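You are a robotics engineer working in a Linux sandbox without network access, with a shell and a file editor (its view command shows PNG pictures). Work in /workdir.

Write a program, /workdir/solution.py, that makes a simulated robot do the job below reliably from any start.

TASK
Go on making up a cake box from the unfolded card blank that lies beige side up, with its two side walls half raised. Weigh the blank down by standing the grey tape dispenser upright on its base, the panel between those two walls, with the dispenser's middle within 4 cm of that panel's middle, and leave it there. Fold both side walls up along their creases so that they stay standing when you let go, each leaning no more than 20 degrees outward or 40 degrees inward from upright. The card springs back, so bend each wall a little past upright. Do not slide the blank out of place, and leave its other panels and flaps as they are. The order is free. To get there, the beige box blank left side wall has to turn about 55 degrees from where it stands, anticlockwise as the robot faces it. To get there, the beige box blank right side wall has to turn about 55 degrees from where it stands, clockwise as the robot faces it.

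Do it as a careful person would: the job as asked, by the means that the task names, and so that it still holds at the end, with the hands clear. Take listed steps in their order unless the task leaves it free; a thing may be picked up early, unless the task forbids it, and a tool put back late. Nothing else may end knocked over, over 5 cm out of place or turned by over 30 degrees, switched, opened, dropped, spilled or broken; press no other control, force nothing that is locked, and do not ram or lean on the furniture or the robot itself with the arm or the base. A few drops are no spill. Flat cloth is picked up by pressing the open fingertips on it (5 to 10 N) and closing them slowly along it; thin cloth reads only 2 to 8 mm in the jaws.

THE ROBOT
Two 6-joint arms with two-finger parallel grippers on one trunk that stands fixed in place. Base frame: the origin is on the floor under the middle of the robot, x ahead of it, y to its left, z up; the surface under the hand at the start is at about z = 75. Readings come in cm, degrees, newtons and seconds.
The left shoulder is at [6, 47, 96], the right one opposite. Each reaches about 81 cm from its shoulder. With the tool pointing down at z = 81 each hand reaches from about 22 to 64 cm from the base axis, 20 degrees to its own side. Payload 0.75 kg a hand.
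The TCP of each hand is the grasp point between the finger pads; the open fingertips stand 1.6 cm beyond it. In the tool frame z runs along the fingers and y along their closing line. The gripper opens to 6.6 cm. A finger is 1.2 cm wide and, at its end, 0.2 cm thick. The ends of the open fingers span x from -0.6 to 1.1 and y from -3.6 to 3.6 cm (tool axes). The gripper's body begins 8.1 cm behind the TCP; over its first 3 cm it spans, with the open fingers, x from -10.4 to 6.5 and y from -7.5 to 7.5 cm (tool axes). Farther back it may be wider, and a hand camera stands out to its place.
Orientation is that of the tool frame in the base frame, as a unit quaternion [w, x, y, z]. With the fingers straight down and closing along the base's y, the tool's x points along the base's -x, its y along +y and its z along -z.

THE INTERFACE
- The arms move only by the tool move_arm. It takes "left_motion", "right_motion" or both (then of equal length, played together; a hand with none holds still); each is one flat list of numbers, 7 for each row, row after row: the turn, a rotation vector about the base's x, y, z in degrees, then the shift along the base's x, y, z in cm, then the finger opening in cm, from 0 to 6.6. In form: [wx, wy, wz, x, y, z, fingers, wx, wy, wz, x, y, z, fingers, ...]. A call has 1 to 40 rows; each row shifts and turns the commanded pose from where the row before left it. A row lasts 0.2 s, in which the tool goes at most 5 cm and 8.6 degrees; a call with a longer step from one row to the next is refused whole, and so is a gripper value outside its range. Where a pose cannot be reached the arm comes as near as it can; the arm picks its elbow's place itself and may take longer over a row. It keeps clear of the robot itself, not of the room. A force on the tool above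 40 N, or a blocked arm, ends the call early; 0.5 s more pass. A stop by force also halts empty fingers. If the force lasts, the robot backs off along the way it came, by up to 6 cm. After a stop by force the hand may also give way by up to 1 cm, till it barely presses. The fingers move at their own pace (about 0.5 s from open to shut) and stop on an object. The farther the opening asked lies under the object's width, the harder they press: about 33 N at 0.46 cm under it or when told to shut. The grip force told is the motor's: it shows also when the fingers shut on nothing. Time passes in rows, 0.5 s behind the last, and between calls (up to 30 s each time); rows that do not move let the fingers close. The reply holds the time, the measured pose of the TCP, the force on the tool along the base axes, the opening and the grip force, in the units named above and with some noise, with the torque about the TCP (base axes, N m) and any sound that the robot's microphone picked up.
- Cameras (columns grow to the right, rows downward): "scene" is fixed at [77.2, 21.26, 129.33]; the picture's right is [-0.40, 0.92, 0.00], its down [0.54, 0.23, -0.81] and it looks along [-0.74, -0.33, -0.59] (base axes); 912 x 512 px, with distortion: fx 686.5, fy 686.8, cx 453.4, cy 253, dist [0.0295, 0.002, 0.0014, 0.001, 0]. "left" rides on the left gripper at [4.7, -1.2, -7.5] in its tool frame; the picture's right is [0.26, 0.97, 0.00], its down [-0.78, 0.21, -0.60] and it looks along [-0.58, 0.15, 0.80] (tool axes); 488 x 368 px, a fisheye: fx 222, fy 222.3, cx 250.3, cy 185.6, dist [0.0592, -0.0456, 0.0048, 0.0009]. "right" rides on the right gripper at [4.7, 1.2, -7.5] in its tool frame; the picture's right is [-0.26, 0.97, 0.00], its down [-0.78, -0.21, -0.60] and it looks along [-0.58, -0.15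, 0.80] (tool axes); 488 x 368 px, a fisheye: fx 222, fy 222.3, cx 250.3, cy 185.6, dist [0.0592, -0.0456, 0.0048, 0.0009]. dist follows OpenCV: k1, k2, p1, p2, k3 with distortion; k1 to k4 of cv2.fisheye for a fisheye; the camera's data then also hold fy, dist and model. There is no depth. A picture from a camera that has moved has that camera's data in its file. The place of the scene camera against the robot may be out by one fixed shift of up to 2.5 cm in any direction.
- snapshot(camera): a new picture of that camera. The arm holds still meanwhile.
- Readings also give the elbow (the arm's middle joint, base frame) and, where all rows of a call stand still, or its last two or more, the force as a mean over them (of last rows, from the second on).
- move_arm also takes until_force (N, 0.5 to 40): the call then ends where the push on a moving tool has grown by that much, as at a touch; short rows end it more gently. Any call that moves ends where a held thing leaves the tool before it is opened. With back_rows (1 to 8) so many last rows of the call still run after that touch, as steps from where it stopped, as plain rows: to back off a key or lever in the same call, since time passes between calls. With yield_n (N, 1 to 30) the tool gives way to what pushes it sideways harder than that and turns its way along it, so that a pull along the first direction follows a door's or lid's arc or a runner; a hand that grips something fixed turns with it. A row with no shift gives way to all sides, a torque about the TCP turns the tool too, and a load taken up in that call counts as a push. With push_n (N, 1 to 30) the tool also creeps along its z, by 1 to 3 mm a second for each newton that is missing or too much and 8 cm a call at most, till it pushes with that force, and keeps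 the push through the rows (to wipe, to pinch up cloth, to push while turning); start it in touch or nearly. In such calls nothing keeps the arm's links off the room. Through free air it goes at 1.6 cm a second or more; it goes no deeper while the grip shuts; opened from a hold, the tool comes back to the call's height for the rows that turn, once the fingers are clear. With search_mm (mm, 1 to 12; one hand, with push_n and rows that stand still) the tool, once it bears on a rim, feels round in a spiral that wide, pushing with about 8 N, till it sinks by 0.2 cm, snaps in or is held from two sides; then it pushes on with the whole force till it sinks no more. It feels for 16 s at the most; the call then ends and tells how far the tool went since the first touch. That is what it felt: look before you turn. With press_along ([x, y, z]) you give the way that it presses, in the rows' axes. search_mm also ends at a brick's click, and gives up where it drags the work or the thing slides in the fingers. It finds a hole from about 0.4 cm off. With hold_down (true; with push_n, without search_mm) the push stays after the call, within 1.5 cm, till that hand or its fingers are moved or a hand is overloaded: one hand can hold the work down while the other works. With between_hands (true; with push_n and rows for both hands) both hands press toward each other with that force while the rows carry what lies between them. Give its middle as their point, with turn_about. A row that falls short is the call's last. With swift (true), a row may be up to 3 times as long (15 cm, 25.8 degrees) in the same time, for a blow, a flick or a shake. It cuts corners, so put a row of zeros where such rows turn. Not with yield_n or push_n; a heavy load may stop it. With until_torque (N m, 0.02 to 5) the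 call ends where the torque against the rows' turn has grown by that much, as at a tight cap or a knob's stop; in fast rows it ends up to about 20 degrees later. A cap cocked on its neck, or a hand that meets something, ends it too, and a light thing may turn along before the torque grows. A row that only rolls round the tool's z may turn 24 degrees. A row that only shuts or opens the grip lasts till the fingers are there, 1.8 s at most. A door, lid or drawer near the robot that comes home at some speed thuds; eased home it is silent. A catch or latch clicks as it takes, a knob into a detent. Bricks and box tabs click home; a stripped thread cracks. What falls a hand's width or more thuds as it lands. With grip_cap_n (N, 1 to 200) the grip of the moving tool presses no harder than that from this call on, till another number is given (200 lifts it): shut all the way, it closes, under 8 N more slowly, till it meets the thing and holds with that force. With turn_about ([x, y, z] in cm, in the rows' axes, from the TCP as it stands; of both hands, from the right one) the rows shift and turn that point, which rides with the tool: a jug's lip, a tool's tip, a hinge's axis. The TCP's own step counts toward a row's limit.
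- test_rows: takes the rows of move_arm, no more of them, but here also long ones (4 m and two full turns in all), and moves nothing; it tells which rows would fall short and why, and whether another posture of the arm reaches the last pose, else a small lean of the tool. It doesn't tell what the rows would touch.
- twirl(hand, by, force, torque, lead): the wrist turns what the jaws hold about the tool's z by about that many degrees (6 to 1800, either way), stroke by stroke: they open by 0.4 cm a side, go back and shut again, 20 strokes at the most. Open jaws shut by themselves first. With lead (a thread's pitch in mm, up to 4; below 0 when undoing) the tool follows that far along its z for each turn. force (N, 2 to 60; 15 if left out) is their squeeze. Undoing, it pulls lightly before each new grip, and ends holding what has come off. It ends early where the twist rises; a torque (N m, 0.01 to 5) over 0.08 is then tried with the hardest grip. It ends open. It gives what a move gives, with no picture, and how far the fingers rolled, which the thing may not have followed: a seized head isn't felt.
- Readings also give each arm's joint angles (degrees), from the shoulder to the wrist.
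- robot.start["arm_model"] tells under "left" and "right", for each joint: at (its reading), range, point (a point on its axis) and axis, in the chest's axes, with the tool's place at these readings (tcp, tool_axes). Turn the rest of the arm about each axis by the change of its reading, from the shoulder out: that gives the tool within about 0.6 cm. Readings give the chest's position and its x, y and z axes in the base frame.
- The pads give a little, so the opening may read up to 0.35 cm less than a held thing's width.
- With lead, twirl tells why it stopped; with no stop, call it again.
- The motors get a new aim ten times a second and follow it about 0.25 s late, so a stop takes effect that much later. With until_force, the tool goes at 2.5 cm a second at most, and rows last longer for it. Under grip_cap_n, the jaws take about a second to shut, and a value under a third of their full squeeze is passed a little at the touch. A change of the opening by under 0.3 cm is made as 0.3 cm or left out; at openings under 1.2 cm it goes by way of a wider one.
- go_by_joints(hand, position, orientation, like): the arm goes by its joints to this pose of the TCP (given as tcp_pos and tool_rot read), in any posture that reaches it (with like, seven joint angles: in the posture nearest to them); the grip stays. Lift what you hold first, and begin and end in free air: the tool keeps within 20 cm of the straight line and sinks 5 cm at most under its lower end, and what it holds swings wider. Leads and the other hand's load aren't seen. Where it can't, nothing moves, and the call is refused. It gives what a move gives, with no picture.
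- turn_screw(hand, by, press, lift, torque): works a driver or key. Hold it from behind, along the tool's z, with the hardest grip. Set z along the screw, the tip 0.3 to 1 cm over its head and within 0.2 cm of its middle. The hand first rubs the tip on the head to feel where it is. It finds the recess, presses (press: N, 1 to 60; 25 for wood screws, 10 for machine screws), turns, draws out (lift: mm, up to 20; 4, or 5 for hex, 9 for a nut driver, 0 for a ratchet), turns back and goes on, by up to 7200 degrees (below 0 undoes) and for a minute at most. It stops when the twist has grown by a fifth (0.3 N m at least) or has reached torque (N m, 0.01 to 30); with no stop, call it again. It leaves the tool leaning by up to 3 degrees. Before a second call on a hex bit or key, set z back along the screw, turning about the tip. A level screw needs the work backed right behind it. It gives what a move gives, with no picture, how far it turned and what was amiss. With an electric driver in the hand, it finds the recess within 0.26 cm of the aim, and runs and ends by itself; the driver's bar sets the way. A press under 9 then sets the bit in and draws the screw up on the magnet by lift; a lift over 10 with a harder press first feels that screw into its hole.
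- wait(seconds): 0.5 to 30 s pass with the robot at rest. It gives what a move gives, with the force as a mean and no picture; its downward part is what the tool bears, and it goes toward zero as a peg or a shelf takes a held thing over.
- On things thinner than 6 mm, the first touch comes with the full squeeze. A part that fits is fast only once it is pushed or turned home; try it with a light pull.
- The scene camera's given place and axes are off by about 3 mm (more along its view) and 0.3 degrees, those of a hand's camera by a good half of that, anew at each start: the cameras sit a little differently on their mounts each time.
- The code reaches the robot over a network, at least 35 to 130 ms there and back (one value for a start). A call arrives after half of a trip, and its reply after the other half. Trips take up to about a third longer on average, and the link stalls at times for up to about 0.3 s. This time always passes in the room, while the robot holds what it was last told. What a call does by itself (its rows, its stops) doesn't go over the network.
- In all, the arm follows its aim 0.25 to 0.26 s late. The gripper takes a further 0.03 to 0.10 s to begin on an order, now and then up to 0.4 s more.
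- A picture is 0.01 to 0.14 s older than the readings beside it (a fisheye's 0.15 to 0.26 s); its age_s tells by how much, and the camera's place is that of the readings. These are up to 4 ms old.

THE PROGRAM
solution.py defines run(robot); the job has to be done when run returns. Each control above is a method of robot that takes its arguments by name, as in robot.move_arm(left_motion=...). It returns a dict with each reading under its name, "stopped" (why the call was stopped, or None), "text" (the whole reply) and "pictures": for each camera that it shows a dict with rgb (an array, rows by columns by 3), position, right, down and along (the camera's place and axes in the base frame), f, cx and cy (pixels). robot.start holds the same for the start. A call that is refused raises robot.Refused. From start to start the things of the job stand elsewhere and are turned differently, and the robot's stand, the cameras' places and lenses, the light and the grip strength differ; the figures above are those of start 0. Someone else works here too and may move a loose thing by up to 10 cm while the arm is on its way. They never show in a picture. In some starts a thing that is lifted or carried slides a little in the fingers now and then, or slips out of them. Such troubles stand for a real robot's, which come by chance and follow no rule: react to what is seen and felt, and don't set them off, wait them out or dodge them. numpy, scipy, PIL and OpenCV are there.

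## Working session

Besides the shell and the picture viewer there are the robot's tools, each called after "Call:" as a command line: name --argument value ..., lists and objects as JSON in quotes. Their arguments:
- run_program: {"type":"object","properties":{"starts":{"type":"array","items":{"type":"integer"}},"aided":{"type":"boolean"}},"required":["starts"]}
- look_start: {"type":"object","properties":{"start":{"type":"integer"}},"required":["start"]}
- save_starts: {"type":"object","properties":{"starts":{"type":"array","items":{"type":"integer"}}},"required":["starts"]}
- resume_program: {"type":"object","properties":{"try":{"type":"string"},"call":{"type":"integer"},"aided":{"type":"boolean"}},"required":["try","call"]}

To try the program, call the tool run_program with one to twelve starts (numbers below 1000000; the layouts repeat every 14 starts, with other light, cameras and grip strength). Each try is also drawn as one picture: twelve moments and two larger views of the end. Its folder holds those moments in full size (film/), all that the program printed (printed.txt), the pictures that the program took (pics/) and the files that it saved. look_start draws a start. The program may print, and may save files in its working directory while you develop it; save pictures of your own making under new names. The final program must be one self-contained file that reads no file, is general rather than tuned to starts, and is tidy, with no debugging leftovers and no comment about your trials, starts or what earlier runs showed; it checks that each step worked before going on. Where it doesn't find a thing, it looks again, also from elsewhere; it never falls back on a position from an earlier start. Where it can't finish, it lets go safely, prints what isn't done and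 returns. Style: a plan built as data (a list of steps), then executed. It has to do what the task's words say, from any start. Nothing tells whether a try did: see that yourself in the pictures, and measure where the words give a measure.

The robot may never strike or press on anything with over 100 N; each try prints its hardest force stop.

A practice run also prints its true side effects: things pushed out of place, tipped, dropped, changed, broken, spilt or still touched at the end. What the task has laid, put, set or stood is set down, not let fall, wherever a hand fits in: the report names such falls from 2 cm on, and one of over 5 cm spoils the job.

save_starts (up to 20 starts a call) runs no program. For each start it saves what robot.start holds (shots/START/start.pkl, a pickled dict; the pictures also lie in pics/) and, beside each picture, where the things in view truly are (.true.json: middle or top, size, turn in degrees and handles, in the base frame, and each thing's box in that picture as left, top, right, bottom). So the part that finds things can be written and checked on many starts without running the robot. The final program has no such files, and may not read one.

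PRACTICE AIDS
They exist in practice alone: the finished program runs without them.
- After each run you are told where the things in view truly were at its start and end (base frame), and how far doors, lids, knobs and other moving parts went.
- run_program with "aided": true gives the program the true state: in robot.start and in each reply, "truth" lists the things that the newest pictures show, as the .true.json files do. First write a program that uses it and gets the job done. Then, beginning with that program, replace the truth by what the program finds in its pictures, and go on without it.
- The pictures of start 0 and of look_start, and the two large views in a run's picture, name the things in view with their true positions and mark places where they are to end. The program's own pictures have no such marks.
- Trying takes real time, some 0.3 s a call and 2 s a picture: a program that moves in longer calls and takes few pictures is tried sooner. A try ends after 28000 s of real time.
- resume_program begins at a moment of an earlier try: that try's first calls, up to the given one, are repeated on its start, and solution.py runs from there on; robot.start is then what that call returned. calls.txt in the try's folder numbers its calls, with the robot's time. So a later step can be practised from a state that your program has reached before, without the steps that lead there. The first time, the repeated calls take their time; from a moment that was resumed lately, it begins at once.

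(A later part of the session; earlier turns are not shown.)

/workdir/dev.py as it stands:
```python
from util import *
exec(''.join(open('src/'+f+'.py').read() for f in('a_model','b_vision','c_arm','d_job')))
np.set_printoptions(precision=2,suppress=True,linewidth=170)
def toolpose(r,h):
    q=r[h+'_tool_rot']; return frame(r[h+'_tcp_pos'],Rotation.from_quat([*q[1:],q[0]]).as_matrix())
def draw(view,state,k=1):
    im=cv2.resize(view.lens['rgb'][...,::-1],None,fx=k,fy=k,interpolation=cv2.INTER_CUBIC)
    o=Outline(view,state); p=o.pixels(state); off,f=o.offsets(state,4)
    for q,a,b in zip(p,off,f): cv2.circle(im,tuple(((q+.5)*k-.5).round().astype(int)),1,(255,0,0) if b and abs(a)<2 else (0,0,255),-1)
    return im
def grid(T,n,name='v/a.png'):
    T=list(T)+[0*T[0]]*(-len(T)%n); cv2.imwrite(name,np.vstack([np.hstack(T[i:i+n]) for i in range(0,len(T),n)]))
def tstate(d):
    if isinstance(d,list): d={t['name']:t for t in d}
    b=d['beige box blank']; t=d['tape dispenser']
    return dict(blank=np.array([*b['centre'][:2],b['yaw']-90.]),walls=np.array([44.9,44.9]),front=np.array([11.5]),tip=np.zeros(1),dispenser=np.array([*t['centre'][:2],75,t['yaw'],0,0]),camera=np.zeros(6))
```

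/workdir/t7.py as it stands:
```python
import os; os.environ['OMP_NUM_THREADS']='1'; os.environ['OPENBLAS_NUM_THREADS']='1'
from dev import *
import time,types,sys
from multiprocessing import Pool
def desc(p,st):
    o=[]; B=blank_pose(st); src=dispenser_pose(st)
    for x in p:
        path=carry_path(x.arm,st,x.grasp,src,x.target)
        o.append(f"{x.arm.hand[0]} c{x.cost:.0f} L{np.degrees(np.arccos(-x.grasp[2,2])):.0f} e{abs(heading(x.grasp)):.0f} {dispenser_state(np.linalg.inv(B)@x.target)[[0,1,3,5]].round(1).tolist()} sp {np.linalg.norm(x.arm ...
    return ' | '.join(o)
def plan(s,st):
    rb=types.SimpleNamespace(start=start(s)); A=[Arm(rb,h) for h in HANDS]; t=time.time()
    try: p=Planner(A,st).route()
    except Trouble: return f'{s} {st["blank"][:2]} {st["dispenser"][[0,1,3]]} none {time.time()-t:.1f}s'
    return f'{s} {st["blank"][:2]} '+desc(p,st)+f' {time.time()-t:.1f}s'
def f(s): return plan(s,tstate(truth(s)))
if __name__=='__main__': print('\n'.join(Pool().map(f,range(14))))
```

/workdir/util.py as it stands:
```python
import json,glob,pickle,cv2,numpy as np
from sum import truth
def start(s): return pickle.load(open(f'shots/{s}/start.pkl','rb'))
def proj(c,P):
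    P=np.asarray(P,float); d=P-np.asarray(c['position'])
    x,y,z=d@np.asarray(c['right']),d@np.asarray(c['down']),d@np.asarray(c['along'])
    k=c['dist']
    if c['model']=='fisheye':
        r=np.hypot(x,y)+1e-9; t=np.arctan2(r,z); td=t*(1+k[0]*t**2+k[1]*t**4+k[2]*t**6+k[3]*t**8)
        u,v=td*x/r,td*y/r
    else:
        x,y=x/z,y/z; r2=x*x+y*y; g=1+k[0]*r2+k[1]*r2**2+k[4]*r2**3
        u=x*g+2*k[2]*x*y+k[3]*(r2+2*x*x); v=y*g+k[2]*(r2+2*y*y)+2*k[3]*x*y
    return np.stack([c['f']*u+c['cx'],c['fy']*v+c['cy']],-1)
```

Call:
run_program --starts '[56,57,58,59,60,61,62]'

```text
start 56: the program ran to its end; ended at 131 s after 68 calls; force stops 0; side effects: none; picture: runs/020_start56/film.png
truly, at the start (base frame, cm): tape dispenser middle [30.0, -15.8, 78.6], turned -12.0 degrees; beige box blank middle [33.4, 9.1, 75.0], turned 90.0 degrees; beige box blank left side wall middle [33.4, -0.2, 77.4], turned to 44.9 degrees (shut 90.0, open 0.0); beige box blank right side wall middle [33.4, 18.4, 77.4], turned to 44.9 degrees (shut 90.0, open 0.0); beige box blank right back hook flap middle [43.4, 19.5, 75.6], turned to 8.6 degrees (shut 90.0, open 0.0); beige box blank left front hook flap middle [23.5, -1.3, 76.2], turned to 6.5 degrees (shut 90.0, open 0.0); beige box blank left back hook flap middle [43.4, -1.3, 75.4], turned to 5.6 degrees (shut 90.0, open 0.0); top green box blank tuck flap middle [49.8, 31.3, 75.8], turned to -0.1 degrees (shut 90.0, open 0.0); green box blank tuck flap middle [49.8, 31.3, 75.7], turned to -0.1 degrees (shut 90.0, open 0.0); green box blank tuck flap middle [49.5, 32.0, 75.4], turned to 0.0 degrees (shut 90.0, open 0.0); green box blank tuck flap middle [50.1, 32.6, 75.6], turned to -0.0 degrees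 (shut 90.0, open 0.0); green box blank tuck flap middle [49.6, 32.1, 75.3], turned to 0.0 degrees (shut 90.0, open 0.0); green box blank tuck flap middle [50.2, 34.6, 75.2], turned to 0.0 degrees (shut 90.0, open 0.0); top green box blank left dust flap middle [57.0, 22.5, 75.8], turned to 0.0 degrees (shut 90.0, open 0.0); top green box blank lid middle [56.8, 31.4, 75.8], turned to 0.0 degrees (shut 90.0, open 0.0); beige box blank right dust flap middle [52.2, 13.8, 75.7], turned to 163.6 degrees (shut 90.0, open 0.0)
truly, at the end (base frame, cm): tape dispenser middle [34.2, 8.2, 78.7], turned -167.0 degrees; beige box blank middle [33.5, 9.1, 75.0], turned 90.0 degrees; beige box blank left side wall middle [33.5, 2.6, 78.4], turned to 97.4 degrees (shut 90.0, open 0.0); beige box blank right side wall middle [33.5, 15.7, 78.4], turned to 95.7 degrees (shut 90.0, open 0.0); order card middle [45.0, -40.0, 75.0], turned -88.0 degrees; ink pad middle [44.9, -55.5, 75.7], turned -90.0 degrees; green box blank tuck flap middle [50.2, 34.6, 75.2], turned to 0.0 degrees (shut 90.0, open 0.0); green box blank tuck flap middle [50.2, 34.5, 75.0], turned to 0.0 degrees (shut 90.0, open 0.0); green box blank tuck flap middle [49.5, 32.0, 75.4], turned to 0.0 degrees (shut 90.0, open 0.0); green box blank tuck flap middle [50.1, 32.6, 75.6], turned to -0.0 degrees (shut 90.0, open 0.0); green box blank tuck flap middle [49.6, 32.2, 75.4], turned to 0.0 degrees (shut 90.0, open 0.0); green box blank tuck flap middle [50.1, 32.6, 75.5], turned to -0.0 degrees (shut 90.0, open 0.0); green box blank tuck flap middle [49.6, 32.1, 75.3], turned to 0.0 degrees (shut 90.0, open 0.0); top green box blank tuck flap middle [49.8, 31.3, 75.8], turned to -0.1 degrees (shut 90.0, open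 0.0); green box blank tuck flap middle [49.8, 31.3, 75.7], turned to -0.1 degrees (shut 90.0, open 0.0); beige box blank right front hook flap middle [23.5, 19.5, 75.7], turned to 10.7 degrees (shut 90.0, open 0.0)
truly, parts that move: beige box blank left side wall turns from 90 (shut) to 0 (open) degrees: 44.9 at the start, 44.5 to 114.3 on the way, 97.4 at the end; beige box blank right side wall turns from 90 (shut) to 0 (open) degrees: 44.9 at the start, 44.7 to 112.4 on the way, 95.7 at the end; beige box blank right back hook flap turns from 90 (shut) to 0 (open) degrees: 8.6 at the start, 8.6 to 8.7 on the way, 8.7 at the end; beige box blank left front hook flap turns from 90 (shut) to 0 (open) degrees: 6.5 at the start, 6.5 to 6.9 on the way, 6.7 at the end; beige box blank left back hook flap turns from 90 (shut) to 0 (open) degrees: 5.6 at the start, 5.6 to 5.7 on the way, 5.7 at the end; top green box blank tuck flap turns from 90 (shut) to 0 (open) degrees: -0.1 at the start, -0.1 to -0.1 on the way, -0.1 at the end; green box blank tuck flap turns from 90 (shut) to 0 (open) degrees: -0.1 at the start, -0.1 to -0.1 on the way, -0.1 at the end; green box blank tuck flap turns from 90 (shut) to 0 (open) degrees: 0 at the start, 0 to 0 on the way, 0 at the end
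Done: the dispenser stands on the base and both side walls are up.

start 57: the program ran to its end; ended at 188 s after 104 calls; force stops 0; side effects: none; picture: runs/020_start57/film.png
truly, at the start (base frame, cm): tape dispenser middle [35.1, -17.0, 78.6], turned -175.0 degrees; beige box blank middle [38.1, 18.1, 75.0], turned 90.0 degrees; beige box blank left side wall middle [38.1, 8.8, 77.4], turned to 44.9 degrees (shut 90.0, open 0.0); beige box blank right side wall middle [38.1, 27.4, 77.4], turned to 44.9 degrees (shut 90.0, open 0.0); beige box blank right front hook flap middle [28.3, 28.5, 76.4], turned to 10.5 degrees (shut 90.0, open 0.0); beige box blank right back hook flap middle [48.1, 28.5, 75.6], turned to 8.6 degrees (shut 90.0, open 0.0); beige box blank left front hook flap middle [28.2, 7.7, 76.2], turned to 6.5 degrees (shut 90.0, open 0.0); beige box blank front wall middle [28.8, 18.1, 75.7], turned to 11.5 degrees (shut 90.0, open 0.0); beige box blank back wall middle [47.6, 18.1, 75.0], turned to -0.0 degrees (shut 90.0, open 0.0); beige box blank left back hook flap middle [48.1, 7.7, 75.4], turned to 5.6 degrees (shut 90.0, open 0.0); top green box blank tuck flap middle [54.8, 41.3, 75.8], turned to -0.1 degrees (shut 90.0, open 0.0); green box blank tuck flap middle [54.8, 41.3, 75.7], turned to -0.1 degrees (shut 90.0, open 0.0); green box blank tuck flap middle [54.5, 41.9, 75.4], turned to 0.0 degrees (shut 90.0, open 0.0); green box blank tuck flap middle [54.6, 42.1, 75.3], turned to 0.0 degrees (shut 90.0, open 0.0); beige box blank right dust flap middle [56.9, 22.8, 75.7], turned to 163.6 degrees (shut 90.0, open 0.0); green box blank tuck flap middle [55.1, 42.6, 75.6], turned to -0.0 degrees (shut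 90.0, open 0.0)
truly, at the end (base frame, cm): tape dispenser middle [40.1, 17.9, 78.7], turned -1.0 degrees; beige box blank middle [38.3, 18.2, 75.0], turned 90.0 degrees; beige box blank left side wall middle [38.3, 11.3, 78.4], turned to 90.9 degrees (shut 90.0, open 0.0); beige box blank right side wall middle [38.3, 24.7, 78.4], turned to 97.1 degrees (shut 90.0, open 0.0); beige box blank right front hook flap middle [28.4, 28.6, 76.4], turned to 10.7 degrees (shut 90.0, open 0.0); ink pad middle [49.9, -45.5, 75.7], turned -90.0 degrees; beige box blank right back hook flap middle [48.3, 28.6, 75.6], turned to 8.7 degrees (shut 90.0, open 0.0); green box blank tuck flap middle [54.5, 41.9, 75.4], turned to 0.0 degrees (shut 90.0, open 0.0); order card middle [50.0, -30.0, 75.0], turned -88.0 degrees; green box blank tuck flap middle [54.6, 42.2, 75.4], turned to 0.0 degrees (shut 90.0, open 0.0); top green box blank tuck flap middle [54.8, 41.3, 75.8], turned to -0.1 degrees (shut 90.0, open 0.0); green box blank tuck flap middle [54.6, 42.1, 75.3], turned to 0.0 degrees (shut 90.0, open 0.0); green box blank tuck flap middle [54.8, 41.3, 75.7], turned to -0.1 degrees (shut 90.0, open 0.0); beige box blank front wall middle [28.9, 18.2, 75.7], turned to 11.2 degrees (shut 90.0, open 0.0); green box blank tuck flap middle [55.1, 42.6, 75.6], turned to -0.0 degrees (shut 90.0, open 0.0); green box blank tuck flap middle [55.1, 42.6, 75.5], turned to -0.0 degrees (shut 90.0, open 0.0)
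truly, parts that move: beige box blank left side wall turns from 90 (shut) to 0 (open) degrees: 44.9 at the start, 44.8 to 107.7 on the way, 90.9 at the end; beige box blank right side wall turns from 90 (shut) to 0 (open) degrees: 44.9 at the start, 44.7 to 113.9 on the way, 97.1 at the end; beige box blank right front hook flap turns from 90 (shut) to 0 (open) degrees: 10.5 at the start, 10.5 to 10.7 on the way, 10.7 at the end; beige box blank right back hook flap turns from 90 (shut) to 0 (open) degrees: 8.6 at the start, 8.6 to 8.7 on the way, 8.7 at the end; beige box blank left front hook flap turns from 90 (shut) to 0 (open) degrees: 6.5 at the start, 6.5 to 6.7 on the way, 6.7 at the end; beige box blank front wall turns from 90 (shut) to 0 (open) degrees: 11.5 at the start, 11.2 to 11.5 on the way, 11.2 at the end; beige box blank back wall turns from 90 (shut) to 0 (open) degrees: -0 at the start, -0 to -0 on the way, 0 at the end; beige box blank left back hook flap turns from 90 (shut) to 0 (open) degrees: 5.6 at the start, 5.6 to 5.7 on the way, 5.7 at the end
stand the dispenser on the base: the dispenser is not where it was seen
Done: the dispenser stands on the base and both side walls are up.

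start 58: the program ran to its end; ended at 124 s after 62 calls; force stops 0; side effects: none; picture: runs/020_start58/film.png
truly, at the start (base frame, cm): tape dispenser middle [36.4, -17.2, 78.6], turned -156.0 degrees; beige box blank middle [38.9, 9.3, 75.0], turned 90.0 degrees; beige box blank left side wall middle [38.9, 0.0, 77.4], turned to 44.9 degrees (shut 90.0, open 0.0); beige box blank right side wall middle [38.9, 18.6, 77.4], turned to 44.9 degrees (shut 90.0, open 0.0); beige box blank left front hook flap middle [29.0, -1.1, 76.2], turned to 6.5 degrees (shut 90.0, open 0.0); top green box blank tuck flap middle [54.8, 36.3, 75.8], turned to -0.1 degrees (shut 90.0, open 0.0); green box blank tuck flap middle [54.5, 36.9, 75.4], turned to 0.0 degrees (shut 90.0, open 0.0); green box blank tuck flap middle [55.1, 37.6, 75.6], turned to -0.0 degrees (shut 90.0, open 0.0); green box blank tuck flap middle [55.2, 39.6, 75.2], turned to 0.0 degrees (shut 90.0, open 0.0); beige box blank right back hook flap middle [48.9, 19.7, 75.6], turned to 8.6 degrees (shut 90.0, open 0.0); beige box blank front wall middle [29.5, 9.3, 75.7], turned to 11.5 degrees (shut 90.0, open 0.0); top green box blank lid middle [61.8, 36.4, 75.8], turned to 0.0 degrees (shut 90.0, open 0.0); beige box blank right front hook flap middle [29.1, 19.7, 76.4], turned to 10.5 degrees (shut 90.0, open 0.0); top green box blank left dust flap middle [62.0, 27.5, 75.8], turned to 0.0 degrees (shut 90.0, open 0.0); green box blank left dust flap middle [62.0, 27.5, 75.7], turned to 0.0 degrees (shut 90.0, open 0.0); top green box blank right dust flap middle [61.7, 45.3, 75.8], turned to -0.0 degrees (shut 90.0, open 0.0)
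truly, at the end (base frame, cm): tape dispenser middle [40.6, 8.6, 78.7], turned -167.0 degrees; beige box blank middle [39.1, 9.2, 75.0], turned 91.0 degrees; beige box blank left side wall middle [39.2, 2.5, 78.4], turned to 93.8 degrees (shut 90.0, open 0.0); beige box blank right side wall middle [39.0, 16.0, 78.4], turned to 93.1 degrees (shut 90.0, open 0.0); ink pad middle [49.9, -50.5, 75.7], turned -90.0 degrees; beige box blank right front hook flap middle [29.0, 19.5, 76.1], turned to 10.6 degrees (shut 90.0, open 0.0); order card middle [50.0, -35.0, 75.0], turned -88.0 degrees; green box blank tuck flap middle [54.5, 36.9, 75.4], turned to 0.0 degrees (shut 90.0, open 0.0); green box blank tuck flap middle [54.6, 37.1, 75.3], turned to 0.0 degrees (shut 90.0, open 0.0); top green box blank tuck flap middle [54.8, 36.3, 75.8], turned to -0.1 degrees (shut 90.0, open 0.0); green box blank tuck flap middle [55.1, 37.6, 75.6], turned to -0.0 degrees (shut 90.0, open 0.0); green box blank tuck flap middle [54.8, 36.3, 75.7], turned to -0.1 degrees (shut 90.0, open 0.0); green box blank tuck flap middle [55.2, 39.6, 75.2], turned to 0.0 degrees (shut 90.0, open 0.0); ink pad lid middle [57.1, -50.5, 75.2], turned to 180.0 degrees (shut 0.0, open 180.0); marker pen middle [53.0, -62.0, 75.9], turned -2.0 degrees; beige box blank right back hook flap middle [49.0, 19.8, 75.6], turned to 8.7 degrees (shut 90.0, open 0.0)
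truly, parts that move: beige box blank left side wall turns from 90 (shut) to 0 (open) degrees: 44.9 at the start, 44.6 to 110.3 on the way, 93.8 at the end; beige box blank right side wall turns from 90 (shut) to 0 (open) degrees: 44.9 at the start, 44.6 to 109.9 on the way, 93.1 at the end; beige box blank left front hook flap turns from 90 (shut) to 0 (open) degrees: 6.5 at the start, 6.5 to 6.7 on the way, 6.7 at the end; top green box blank tuck flap turns from 90 (shut) to 0 (open) degrees: -0.1 at the start, -0.1 to -0.1 on the way, -0.1 at the end; green box blank tuck flap turns from 90 (shut) to 0 (open) degrees: 0 at the start, 0 to 0 on the way, 0 at the end; green box blank tuck flap turns from 90 (shut) to 0 (open) degrees: -0 at the start, -0 to -0 on the way, -0 at the end; green box blank tuck flap turns from 90 (shut) to 0 (open) degrees: 0 at the start, 0 to 0 on the way, 0 at the end; beige box blank right back hook flap turns from 90 (shut) to 0 (open) degrees: 8.6 at the start, 8.6 to 8.7 on the way, 8.7 at the end
Done: the dispenser stands on the base and both side walls are up.

start 59: the program ran to its end; ended at 214 s after 89 calls; force stops 1, the hardest at 40 N; side effects: none; picture: runs/020_start59/film.png
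truly, at the start (base frame, cm): tape dispenser middle [36.5, -13.6, 78.6], turned -50.0 degrees; beige box blank middle [38.1, 12.2, 75.0], turned 90.0 degrees; beige box blank left side wall middle [38.1, 2.9, 77.4], turned to 44.9 degrees (shut 90.0, open 0.0); beige box blank right side wall middle [38.1, 21.5, 77.4], turned to 44.9 degrees (shut 90.0, open 0.0); beige box blank left front hook flap middle [28.2, 1.8, 76.2], turned to 6.5 degrees (shut 90.0, open 0.0); beige box blank right back hook flap middle [48.1, 22.6, 75.6], turned to 8.6 degrees (shut 90.0, open 0.0); beige box blank front wall middle [28.7, 12.2, 75.7], turned to 11.5 degrees (shut 90.0, open 0.0); beige box blank right dust flap middle [56.9, 16.9, 75.7], turned to 163.6 degrees (shut 90.0, open 0.0); beige box blank back wall middle [47.6, 12.2, 75.0], turned to -0.0 degrees (shut 90.0, open 0.0); beige box blank left back hook flap middle [48.1, 1.8, 75.4], turned to 5.6 degrees (shut 90.0, open 0.0); top green box blank tuck flap middle [54.8, 41.3, 75.8], turned to -0.1 degrees (shut 90.0, open 0.0); beige box blank right front hook flap middle [28.3, 22.6, 76.4], turned to 10.5 degrees (shut 90.0, open 0.0); green box blank tuck flap middle [54.5, 41.9, 75.4], turned to 0.0 degrees (shut 90.0, open 0.0); top green box blank left dust flap middle [62.0, 32.5, 75.8], turned to 0.0 degrees (shut 90.0, open 0.0); green box blank left dust flap middle [62.0, 32.5, 75.7], turned to 0.0 degrees (shut 90.0, open 0.0); green box blank tuck flap middle [55.1, 42.6, 75.6], turned to -0.0 degrees (shut 90.0, open 0.0)
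truly, at the end (base frame, cm): tape dispenser middle [40.3, 11.2, 78.7], turned -160.0 degrees; beige box blank middle [38.5, 11.5, 75.0], turned 90.0 degrees; beige box blank left side wall middle [38.5, 4.8, 78.4], turned to 93.8 degrees (shut 90.0, open 0.0); beige box blank right side wall middle [38.5, 18.2, 78.4], turned to 93.9 degrees (shut 90.0, open 0.0); beige box blank right front hook flap middle [28.6, 21.8, 76.3], turned to 10.6 degrees (shut 90.0, open 0.0); ink pad middle [49.9, -45.5, 75.7], turned -90.0 degrees; green box blank tuck flap middle [54.5, 41.9, 75.4], turned to 0.0 degrees (shut 90.0, open 0.0); top green box blank tuck flap middle [54.8, 41.3, 75.8], turned to -0.1 degrees (shut 90.0, open 0.0); green box blank tuck flap middle [54.6, 42.1, 75.3], turned to 0.0 degrees (shut 90.0, open 0.0); green box blank tuck flap middle [54.8, 41.3, 75.7], turned to -0.1 degrees (shut 90.0, open 0.0); green box blank tuck flap middle [55.1, 42.6, 75.6], turned to -0.0 degrees (shut 90.0, open 0.0); green box blank tuck flap middle [55.2, 44.6, 75.2], turned to 0.0 degrees (shut 90.0, open 0.0); order card middle [50.0, -30.0, 75.0], turned -88.0 degrees; marker pen middle [53.0, -57.0, 75.9], turned -2.0 degrees; beige box blank right back hook flap middle [48.5, 21.9, 75.6], turned to 8.6 degrees (shut 90.0, open 0.0); ink pad lid middle [57.1, -45.5, 75.2], turned to 180.0 degrees (shut 0.0, open 180.0)
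truly, parts that move: beige box blank left side wall turns from 90 (shut) to 0 (open) degrees: 44.9 at the start, 44.7 to 110.6 on the way, 93.8 at the end; beige box blank right side wall turns from 90 (shut) to 0 (open) degrees: 44.9 at the start, 44.6 to 110.9 on the way, 93.9 at the end; beige box blank left front hook flap turns from 90 (shut) to 0 (open) degrees: 6.5 at the start, 6.5 to 6.7 on the way, 6.7 at the end; beige box blank right back hook flap turns from 90 (shut) to 0 (open) degrees: 8.6 at the start, 8.6 to 8.7 on the way, 8.6 at the end; beige box blank front wall turns from 90 (shut) to 0 (open) degrees: 11.5 at the start, 8.4 to 11.5 on the way, 9.2 at the end; beige box blank right dust flap turns from 90 (shut) to 0 (open) degrees: 163.6 at the start, 163.2 to 163.6 on the way, 163.3 at the end; beige box blank back wall turns from 90 (shut) to 0 (open) degrees: -0 at the start, -0 to -0 on the way, 0 at the end; beige box blank left back hook flap turns from 90 (shut) to 0 (open) degrees: 5.6 at the start, 5.6 to 5.7 on the way, 5.6 at the end
stand the dispenser on the base: the dispenser is not where it was seen
stand the dispenser on the base: the dispenser is not where it was seen
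fold up the side wall on the robot's left: the left arm was stopped in row 17 (left hand): the force on the tool passed its limit at 40 N (the readings are from after the stop); the commanded pose is now the measured one
Done: the dispenser stands on the base and both side walls are up.

start 60: the program ran to its end; ended at 128 s after 63 calls; force stops 0; side effects: none; picture: runs/020_start60/film.png
truly, at the start (base frame, cm): tape dispenser middle [43.6, -19.1, 78.6], turned -55.0 degrees; beige box blank middle [46.8, 5.1, 75.0], turned 90.0 degrees; beige box blank left side wall middle [46.8, -4.2, 77.4], turned to 44.9 degrees (shut 90.0, open 0.0); beige box blank right side wall middle [46.8, 14.4, 77.4], turned to 44.9 degrees (shut 90.0, open 0.0); beige box blank right front hook flap middle [37.0, 15.5, 76.4], turned to 10.5 degrees (shut 90.0, open 0.0); beige box blank left front hook flap middle [36.9, -5.3, 76.2], turned to 6.5 degrees (shut 90.0, open 0.0); beige box blank front wall middle [37.4, 5.1, 75.7], turned to 11.5 degrees (shut 90.0, open 0.0); beige box blank right back hook flap middle [56.8, 15.5, 75.6], turned to 8.6 degrees (shut 90.0, open 0.0); beige box blank back wall middle [56.2, 5.1, 75.0], turned to -0.0 degrees (shut 90.0, open 0.0); beige box blank left back hook flap middle [56.8, -5.3, 75.4], turned to 5.6 degrees (shut 90.0, open 0.0); top green box blank tuck flap middle [59.8, 36.3, 75.8], turned to -0.1 degrees (shut 90.0, open 0.0); green box blank tuck flap middle [59.5, 37.0, 75.4], turned to 0.0 degrees (shut 90.0, open 0.0); green box blank tuck flap middle [60.1, 37.6, 75.6], turned to -0.0 degrees (shut 90.0, open 0.0); beige box blank right dust flap middle [65.6, 9.8, 75.7], turned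 to 163.6 degrees (shut 90.0, open 0.0); green box blank tuck flap middle [60.2, 39.6, 75.2], turned to 0.0 degrees (shut 90.0, open 0.0); top green box blank left dust flap middle [67.0, 27.5, 75.8], turned to 0.0 degrees (shut 90.0, open 0.0)
truly, at the end (base frame, cm): tape dispenser middle [48.3, 4.8, 78.7], turned -167.0 degrees; beige box blank middle [47.0, 5.3, 75.0], turned 90.0 degrees; beige box blank left side wall middle [47.1, -1.4, 78.4], turned to 93.5 degrees (shut 90.0, open 0.0); beige box blank right side wall middle [47.0, 12.1, 78.4], turned to 93.2 degrees (shut 90.0, open 0.0); ink pad middle [54.9, -50.5, 75.7], turned -90.0 degrees; order card middle [55.0, -35.0, 75.0], turned -88.0 degrees; beige box blank right front hook flap middle [37.0, 15.7, 75.9], turned to 10.6 degrees (shut 90.0, open 0.0); green box blank tuck flap middle [59.5, 37.0, 75.4], turned to 0.0 degrees (shut 90.0, open 0.0); green box blank tuck flap middle [59.6, 37.1, 75.3], turned to 0.0 degrees (shut 90.0, open 0.0); top green box blank tuck flap middle [59.8, 36.3, 75.8], turned to -0.1 degrees (shut 90.0, open 0.0); green box blank tuck flap middle [59.8, 36.3, 75.7], turned to -0.1 degrees (shut 90.0, open 0.0); green box blank tuck flap middle [60.1, 37.6, 75.6], turned to -0.0 degrees (shut 90.0, open 0.0); green box blank tuck flap middle [60.2, 39.6, 75.2], turned to 0.0 degrees (shut 90.0, open 0.0); ink pad lid middle [62.1, -50.5, 75.2], turned to 180.0 degrees (shut 0.0, open 180.0); marker pen middle [58.0, -62.0, 75.9], turned -2.0 degrees; top green box blank right dust flap middle [66.6, 45.3, 75.8], turned to -0.0 degrees (shut 90.0, open 0.0)
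truly, parts that move: beige box blank left side wall turns from 90 (shut) to 0 (open) degrees: 44.9 at the start, 44.5 to 110.1 on the way, 93.5 at the end; beige box blank right side wall turns from 90 (shut) to 0 (open) degrees: 44.9 at the start, 44.6 to 109.7 on the way, 93.2 at the end; beige box blank right front hook flap turns from 90 (shut) to 0 (open) degrees: 10.5 at the start, 10.5 to 10.7 on the way, 10.6 at the end; beige box blank left front hook flap turns from 90 (shut) to 0 (open) degrees: 6.5 at the start, 6.5 to 6.7 on the way, 6.7 at the end; beige box blank front wall turns from 90 (shut) to 0 (open) degrees: 11.5 at the start, 3.8 to 11.5 on the way, 3.8 at the end; beige box blank right back hook flap turns from 90 (shut) to 0 (open) degrees: 8.6 at the start, 8.6 to 8.8 on the way, 8.6 at the end; beige box blank back wall turns from 90 (shut) to 0 (open) degrees: -0 at the start, -0 to -0 on the way, 0 at the end; beige box blank left back hook flap turns from 90 (shut) to 0 (open) degrees: 5.6 at the start, 5.6 to 5.7 on the way, 5.7 at the end
Done: the dispenser stands on the base and both side walls are up.

start 61: the program ran to its end; ended at 419 s after 91 calls; force stops 0; side effects: blank was pushed out of place; picture: runs/020_start61/film.png
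truly, at the start (base frame, cm): tape dispenser middle [41.4, -32.1, 78.6], turned 163.0 degrees; beige box blank middle [45.4, 3.2, 75.0], turned 90.0 degrees; beige box blank left side wall middle [45.4, -6.1, 77.4], turned to 44.9 degrees (shut 90.0, open 0.0); beige box blank right side wall middle [45.4, 12.5, 77.4], turned to 44.9 degrees (shut 90.0, open 0.0); beige box blank right front hook flap middle [35.6, 13.6, 76.4], turned to 10.5 degrees (shut 90.0, open 0.0); beige box blank front wall middle [36.0, 3.2, 75.7], turned to 11.5 degrees (shut 90.0, open 0.0); beige box blank left front hook flap middle [35.5, -7.2, 76.2], turned to 6.5 degrees (shut 90.0, open 0.0); beige box blank right back hook flap middle [55.4, 13.6, 75.6], turned to 8.6 degrees (shut 90.0, open 0.0); beige box blank left back hook flap middle [55.4, -7.2, 75.4], turned to 5.6 degrees (shut 90.0, open 0.0); beige box blank back wall middle [54.8, 3.2, 75.0], turned to -0.0 degrees (shut 90.0, open 0.0); order card middle [55.0, -40.0, 75.0], turned -88.0 degrees; beige box blank right dust flap middle [64.2, 7.8, 75.7], turned to 163.6 degrees (shut 90.0, open 0.0); top green box blank tuck flap middle [59.8, 31.3, 75.8], turned to -0.1 degrees (shut 90.0, open 0.0); green box blank tuck flap middle [59.5, 31.9, 75.4], turned to 0.0 degrees (shut 90.0, open 0.0); beige box blank left dust flap middle [64.2, -1.5, 75.7], turned to 163.6 degrees (shut 90.0, open 0.0); beige box blank lid middle [64.2, 3.2, 75.0], turned to 0.0 degrees (shut 90.0, open 0.0)
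truly, at the end (base frame, cm): tape dispenser middle [49.3, 2.2, 78.7], turned -1.0 degrees; beige box blank middle [52.9, 13.6, 75.2], turned 63.0 degrees; beige box blank left side wall middle [48.3, 4.5, 75.0], turned to 1.3 degrees (shut 90.0, open 0.0); beige box blank right side wall middle [57.2, 21.8, 77.8], turned to 44.7 degrees (shut 90.0, open 0.0); beige box blank left front hook flap middle [39.4, 8.8, 76.1], turned to 6.6 degrees (shut 90.0, open 0.0); beige box blank front wall middle [44.6, 17.8, 75.9], turned to 11.3 degrees (shut 90.0, open 0.0); beige box blank left back hook flap middle [57.1, -0.3, 75.0], turned to 1.3 degrees (shut 90.0, open 0.0); beige box blank back wall middle [61.3, 9.3, 75.2], turned to 0.0 degrees (shut 90.0, open 0.0); beige box blank right front hook flap middle [48.9, 27.3, 76.8], turned to 10.7 degrees (shut 90.0, open 0.0); beige box blank left dust flap middle [67.5, 0.9, 75.8], turned to 163.4 degrees (shut 90.0, open 0.0); beige box blank right back hook flap middle [66.6, 18.3, 76.0], turned to 8.7 degrees (shut 90.0, open 0.0); beige box blank lid middle [69.7, 5.0, 75.2], turned to -0.0 degrees (shut 90.0, open 0.0); beige box blank right dust flap middle [71.8, 9.2, 76.0], turned to 163.3 degrees (shut 90.0, open 0.0); top green box blank left dust flap middle [67.0, 22.5, 75.8], turned to 0.0 degrees (shut 90.0, open 0.0); green box blank left dust flap middle [67.0, 22.5, 75.7], turned to 0.0 degrees (shut 90.0, open 0.0); top green box blank tuck flap middle [59.8, 31.3, 75.8], turned to -0.0 degrees (shut 90.0, open 0.0)
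truly, parts that move: beige box blank left side wall turns from 90 (shut) to 0 (open) degrees: 44.9 at the start, 1.3 to 44.9 on the way, 1.3 at the end; beige box blank right side wall turns from 90 (shut) to 0 (open) degrees: 44.9 at the start, 44.6 to 44.9 on the way, 44.7 at the end; beige box blank right front hook flap turns from 90 (shut) to 0 (open) degrees: 10.5 at the start, 10.5 to 10.8 on the way, 10.7 at the end; beige box blank front wall turns from 90 (shut) to 0 (open) degrees: 11.5 at the start, 1.3 to 11.5 on the way, 11.3 at the end; beige box blank left front hook flap turns from 90 (shut) to 0 (open) degrees: 6.5 at the start, 1.4 to 11.6 on the way, 6.6 at the end; beige box blank right back hook flap turns from 90 (shut) to 0 (open) degrees: 8.6 at the start, 8.6 to 9.6 on the way, 8.7 at the end; beige box blank left back hook flap turns from 90 (shut) to 0 (open) degrees: 5.6 at the start, 1.3 to 11.7 on the way, 1.3 at the end; beige box blank back wall turns from 90 (shut) to 0 (open) degrees: -0 at the start, -0 to -0 on the way, 0 at the end
stand the dispenser on the base: the dispenser is not where it was seen
stand the dispenser on the base: no arm can take the dispenser to the base
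stand the dispenser on the base: no arm can take the dispenser to the base
stand the dispenser on the base: no arm can take the dispenser to the base
stand the dispenser on the base: no arm can take the dispenser to the base
stand the dispenser on the base: no arm can take the dispenser to the base
stand the dispenser on the base: no arm can take the dispenser to the base
stand the dispenser on the base: the left arm was stopped in row 5 (left hand): the held thing left the tool; the commanded pose is now the measured one
Not done: stand the dispenser on the base; fold up the side wall on the robot's right; fold up the side wall on the robot's left; check the result with the hands clear

start 62: the program ran to its end; ended at 295 s after 167 calls; force stops 1, the hardest at 40 N; side effects: none; picture: runs/020_start62/film.png
truly, at the start (base frame, cm): tape dispenser middle [42.4, -19.6, 78.6], turned -76.0 degrees; beige box blank middle [43.9, 16.6, 75.0], turned 90.0 degrees; beige box blank left side wall middle [43.9, 7.3, 77.4], turned to 44.9 degrees (shut 90.0, open 0.0); beige box blank right side wall middle [43.9, 25.9, 77.4], turned to 44.9 degrees (shut 90.0, open 0.0); beige box blank left front hook flap middle [34.0, 6.2, 76.2], turned to 6.5 degrees (shut 90.0, open 0.0); beige box blank right back hook flap middle [53.9, 27.0, 75.6], turned to 8.6 degrees (shut 90.0, open 0.0); top green box blank tuck flap middle [59.8, 41.3, 75.8], turned to -0.1 degrees (shut 90.0, open 0.0); green box blank tuck flap middle [59.5, 41.9, 75.4], turned to 0.0 degrees (shut 90.0, open 0.0); green box blank tuck flap middle [60.1, 42.6, 75.6], turned to -0.0 degrees (shut 90.0, open 0.0); beige box blank right front hook flap middle [34.1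, 27.0, 76.4], turned to 10.5 degrees (shut 90.0, open 0.0); green box blank tuck flap middle [60.2, 44.6, 75.2], turned to 0.0 degrees (shut 90.0, open 0.0); beige box blank front wall middle [34.5, 16.6, 75.7], turned to 11.5 degrees (shut 90.0, open 0.0); top green box blank left dust flap middle [67.0, 32.5, 75.8], turned to 0.0 degrees (shut 90.0, open 0.0); green box blank left dust flap middle [66.7, 33.3, 75.3], turned to 0.0 degrees (shut 90.0, open 0.0); top green box blank lid middle [66.8, 41.4, 75.8], turned to 0.0 degrees (shut 90.0, open 0.0); beige box blank back wall middle [53.4, 16.6, 75.0], turned to -0.0 degrees (shut 90.0, open 0.0)
truly, at the end (base frame, cm): tape dispenser middle [45.9, 16.1, 78.7], turned -180.0 degrees; beige box blank middle [44.4, 16.1, 75.0], turned 90.0 degrees; beige box blank left side wall middle [44.5, 9.5, 78.4], turned to 96.7 degrees (shut 90.0, open 0.0); beige box blank right side wall middle [44.4, 23.0, 78.4], turned to 90.0 degrees (shut 90.0, open 0.0); beige box blank back wall middle [53.9, 16.1, 75.0], turned to 0.0 degrees (shut 90.0, open 0.0); beige box blank front wall middle [35.1, 16.0, 75.7], turned to 11.2 degrees (shut 90.0, open 0.0); beige box blank right back hook flap middle [54.4, 26.5, 75.6], turned to 8.7 degrees (shut 90.0, open 0.0); beige box blank left back hook flap middle [54.5, 5.7, 75.4], turned to 5.6 degrees (shut 90.0, open 0.0); beige box blank right front hook flap middle [34.6, 26.4, 76.4], turned to 10.6 degrees (shut 90.0, open 0.0); beige box blank left front hook flap middle [34.6, 5.6, 76.2], turned to 6.6 degrees (shut 90.0, open 0.0); beige box blank right dust flap middle [63.2, 20.8, 75.7], turned to 163.3 degrees (shut 90.0, open 0.0); beige box blank left dust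 flap middle [63.3, 11.4, 75.7], turned to 163.3 degrees (shut 90.0, open 0.0); beige box blank lid middle [63.2, 16.1, 75.0], turned to -0.0 degrees (shut 90.0, open 0.0); beige box blank tuck flap middle [70.2, 16.1, 75.5], turned to 26.0 degrees (shut 90.0, open 0.0); top green box blank left dust flap middle [67.0, 32.5, 75.8], turned to 0.0 degrees (shut 90.0, open 0.0); top green box blank tuck flap middle [59.8, 41.3, 75.8], turned to -0.1 degrees (shut 90.0, open 0.0)
truly, parts that move: beige box blank left side wall turns from 90 (shut) to 0 (open) degrees: 44.9 at the start, 44.8 to 113.3 on the way, 96.7 at the end; beige box blank right side wall turns from 90 (shut) to 0 (open) degrees: 44.9 at the start, 44.7 to 106.8 on the way, 90 at the end; beige box blank left front hook flap turns from 90 (shut) to 0 (open) degrees: 6.5 at the start, 6.4 to 6.6 on the way, 6.6 at the end; beige box blank right back hook flap turns from 90 (shut) to 0 (open) degrees: 8.6 at the start, 8.6 to 8.7 on the way, 8.7 at the end; top green box blank tuck flap turns from 90 (shut) to 0 (open) degrees: -0.1 at the start, -0.1 to -0.1 on the way, -0.1 at the end; green box blank tuck flap turns from 90 (shut) to 0 (open) degrees: 0 at the start, 0 to 0 on the way, 0 at the end; green box blank tuck flap turns from 90 (shut) to 0 (open) degrees: -0 at the start, -0 to -0 on the way, -0 at the end; beige box blank right front hook flap turns from 90 (shut) to 0 (open) degrees: 10.5 at the start, 10.5 to 10.7 on the way, 10.6 at the end
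stand the dispenser on the base: the left arm was stopped in row 4 (left hand): the force on the tool passed its limit at 40 N (the readings are from after the stop); the commanded pose is now the measured one
Done: the dispenser stands on the base and both side walls are up.
```

View /workdir/runs/020_start61/film.png

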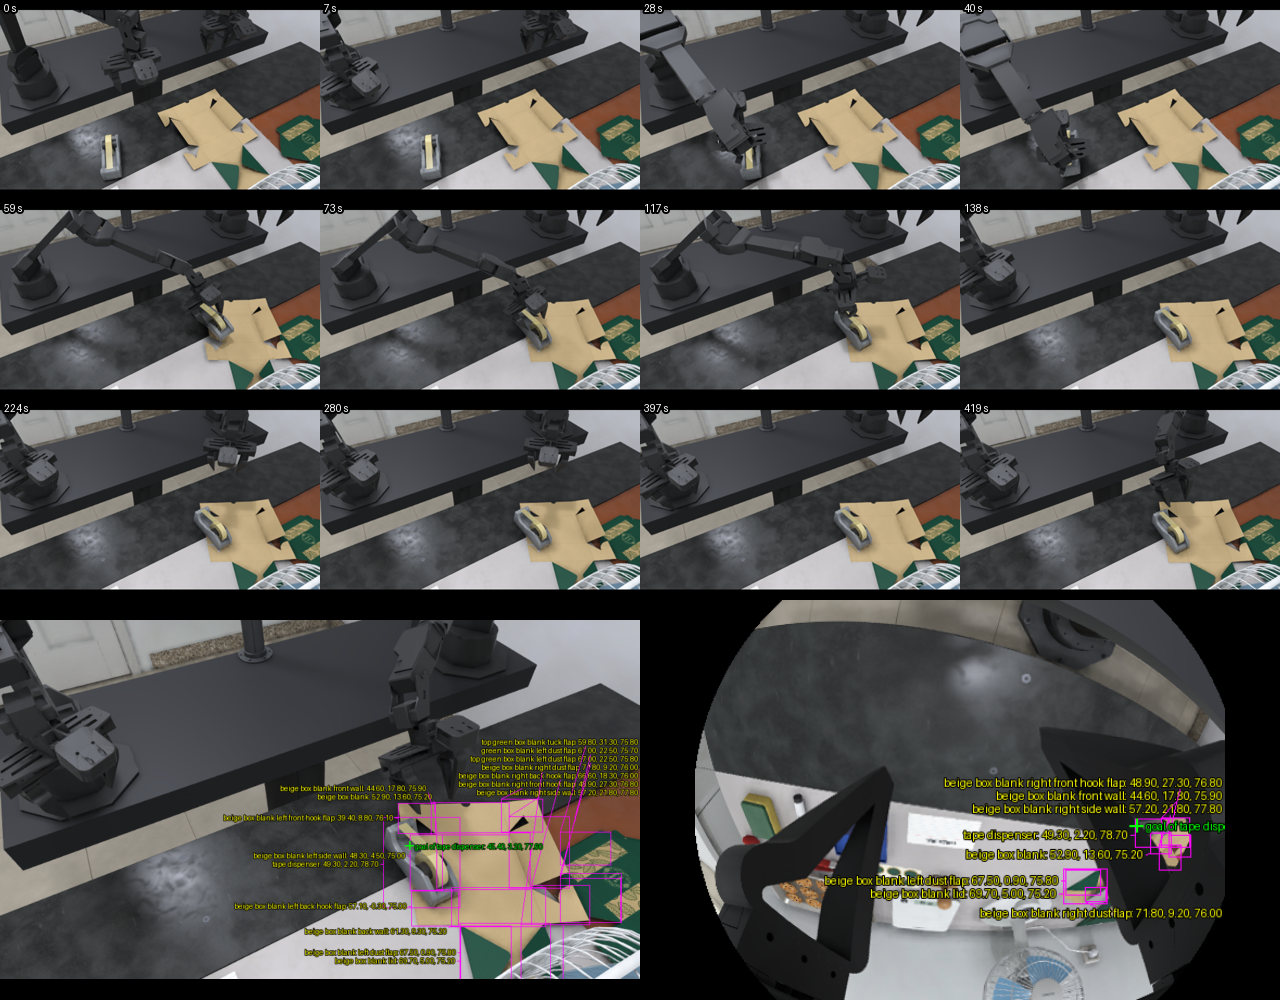

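```bash
cd /workdir && ls runs/020_start61 runs/020_start61/pics | tr '\n' ' '; echo; cut -c1-110 runs/020_start61/calls.txt | head -12; cat vw.py; cat t26.py
```

```text
runs/020_start61: calls.txt film film.png pics printed.txt solution.py  runs/020_start61/pics: 000_left.json 000_left.png 000_right.json 000_right.png 000_scene.json 000_scene.png 001_scene.json 001_scene.png 006_left.json 006_left.png 007_left.json 007_left.png 011_right.json 011_right.png 012_right.json 012_right.png 015_right.json 015_right.png 017_right.json 017_right.png 019_right.json 019_right.png 037_right.json 037_right.png 040_right.json 040_right.png 055_right.json 055_right.png 056_scene.json 056_scene.png 059_right.json 059_right.png 060_scene.json 060_scene.png 064_left.json 064_left.png 068_right.json 068_right.png 069_scene.json 069_scene.png 071_right.json 071_right.png 072_scene.json 072_scene.png 076_left.json 076_left.png 079_right.json 079_right.png 080_scene.json 080_scene.png 084_left.json 084_left.png 087_right.json 087_right.png 088_scene.json 088_scene.png 090_right.json 090_right.png 091_scene.json 091_scene.png 093_right.json 093_right.png 097_left.json 097_left.png 099_left.json 099_left.png 101_left.json 101_left.png 
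1 0.1 s snapshot
2 7.4 s move_arm
3 13.0 s move_arm
4 13.1 s snapshot
5 13.4 s snapshot
6 17.6 s move_arm
7 22.2 s move_arm
8 22.3 s snapshot
9 22.6 s snapshot
10 28.3 s move_arm
11 28.4 s snapshot
12 30.4 s move_arm
from dev import *
import sys
def views(run):
    L=pickle.load(open(f'runs/{run}/log.pkl','rb')); S=pickle.load(open(f'runs/{run}/states.pkl','rb'))
    for x in S: x[2][0].setdefault('tip',np.zeros(1))
    return L,S
def getview(L,i,me=None):
    n,k,r=L[i]; c=k['camera']; p=r['pictures'][c]
    if c=='scene': return View(p)
    mount=np.linalg.inv(toolpose(L[0][2],c))@camera_pose(L[0][2]['pictures'][c]); read=camera_pose(p)@np.linalg.inv(mount)
    w=[x[2][c+'_gripper_width'] for x in L[:i] if c+'_gripper_width' in x[2]][-1]
    v=View({**p,'position':p['position']-read[:3,:3]@(me[c][1] if me else np.zeros(3))},read,w); v.read=read; v.hand=c
    return v
if __name__=='__main__':
    L,S=views(sys.argv[1]); T=[]
    for i in map(int,sys.argv[2:]):
        c=L[i][1]['camera']; im=cv2.resize(L[i][2]['pictures'][c]['rgb'][...,::-1],(488,368)); cv2.putText(im,str(i),(5,20),0,.7,(0,255,255),2); T.append(im)
    grid(T,min(3,len(T)))
from t7 import *
def g(k):
    rng=np.random.default_rng(k); s=k%14; st=tstate(truth(s))
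    while 1:
        d=st['dispenser'].copy()
        if k>=1000:
            st['blank']=np.array([rng.uniform(33,48),rng.uniform(1,19),0]); d[:2]=st['blank'][:2]-(rng.uniform(1,5),rng.uniform(24,36)); d[3]=rng.uniform(-180,180)
        else:
            a=rng.uniform(0,6.28); d[:2]+=rng.uniform(4,10)*np.array([np.cos(a),np.sin(a)]); d[3]+=rng.uniform(-15,15)
        t={**st,'dispenser':d}
        if gap(t,dispenser_pose(t),WHOLE_BLANK)>0.2: return plan(s,t)
if __name__=='__main__':
  import re
  for R in (range(140),range(1000,1150)):
    o=Pool().map(g,R); print(len(o),'two',sum('|' in x for x in o),'none',sum('none' in x for x in o))
    print('\n'.join(sorted(x for x in o if 'none' in x or max(map(float,sum(re.findall(r'sp ([\d.]+) ([\d.]+)',x),())))>57 or max(map(float,re.findall(r'lev ([\d.]+)',x)))>55)[:24]))
```

```bash
cd /workdir && sed -n 10,52p runs/020_start61/calls.txt | awk '{printf "%s:%s:%s ", $1,$2,substr($4,1,4)}'; echo; cat > pv.py <<'E'
import sys,json,glob,cv2,numpy as np
from dev import grid
run=sys.argv[1]; T=[]
for a in sys.argv[2:]:
    f=glob.glob(f'runs/{run}/film/{a[1:]}*.png' if a[0]=='f' else f'runs/{run}/pics/{int(a):03d}_*.png')[0]
    im=cv2.imread(f)
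    if a[0]!='f':
        j=json.load(open(f[:-3]+'json')); print(a,np.round(j['position'],1),np.round(j['along'],2))
    im=cv2.resize(im,(488,368)); cv2.putText(im,a,(5,20),0,.7,(0,255,255),2); T.append(im)
grid(T,min(3,len(T)))
E
python3 pv.py 020_start61 15 17 19 37 40 55; python3 - <<'E'
import cv2,glob,numpy as np
f=sorted(glob.glob('/workdir/runs/020_start61/film/*'));a=cv2.imread(f[3]);b=cv2.imread(f[4]);print(a.shape)
h,w=a.shape[:2]
cv2.imwrite('/workdir/v/b.png',np.hstack([cv2.resize(a[int(.4*h):,int(.15*w):int(.55*w)],(560,480)),cv2.resize(b[int(.3*h):int(.9*h),int(.48*w):int(.88*w)],(560,480))]))
E
```

```text
10:28.3:move 11:28.4:snap 12:30.4:move 13:30.5:snap 14:32.1:move 15:32.2:snap 16:34.3:move 17:35.9:move 18:37.5:move 19:39.1:move 20:40.5:move 21:42.1:move 22:44.1:move 23:46.1:move 24:48.2:move 25:50.2:move 26:52.6:move 27:54.6:move 28:56.4:move 29:56.5:snap 30:59.1:move 31:59.2:snap 32:61.5:move 33:62.3:move 34:63.1:move 35:64.0:move 36:64.8:move 37:65.6:move 38:66.4:move 39:67.2:move 40:68.0:move 41:69.8:move 42:73.2:move 43:75.8:move 44:75.9:snap 45:76.5:snap 46:86.3:move 47:86.4:snap 48:116.5:snap 49:127.5:move 50:131.3:move 51:131.4:snap 52:137.7:move 
15 [ 48.9 -35.2  91.3] [-0.85  0.4  -0.35]
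17 [ 49.  -35.6  87.8] [-0.83  0.44 -0.35]
19 [ 48.9 -35.7  85.8] [-0.82  0.44 -0.35]
37 [38.9  2.2 87.6] [ 0.95 -0.   -0.33]
40 [39.6  2.5 86.9] [ 0.93  0.03 -0.36]
55 [37.4 -2.5 95.7] [ 0.9   0.06 -0.43]
(400, 640, 3)
```

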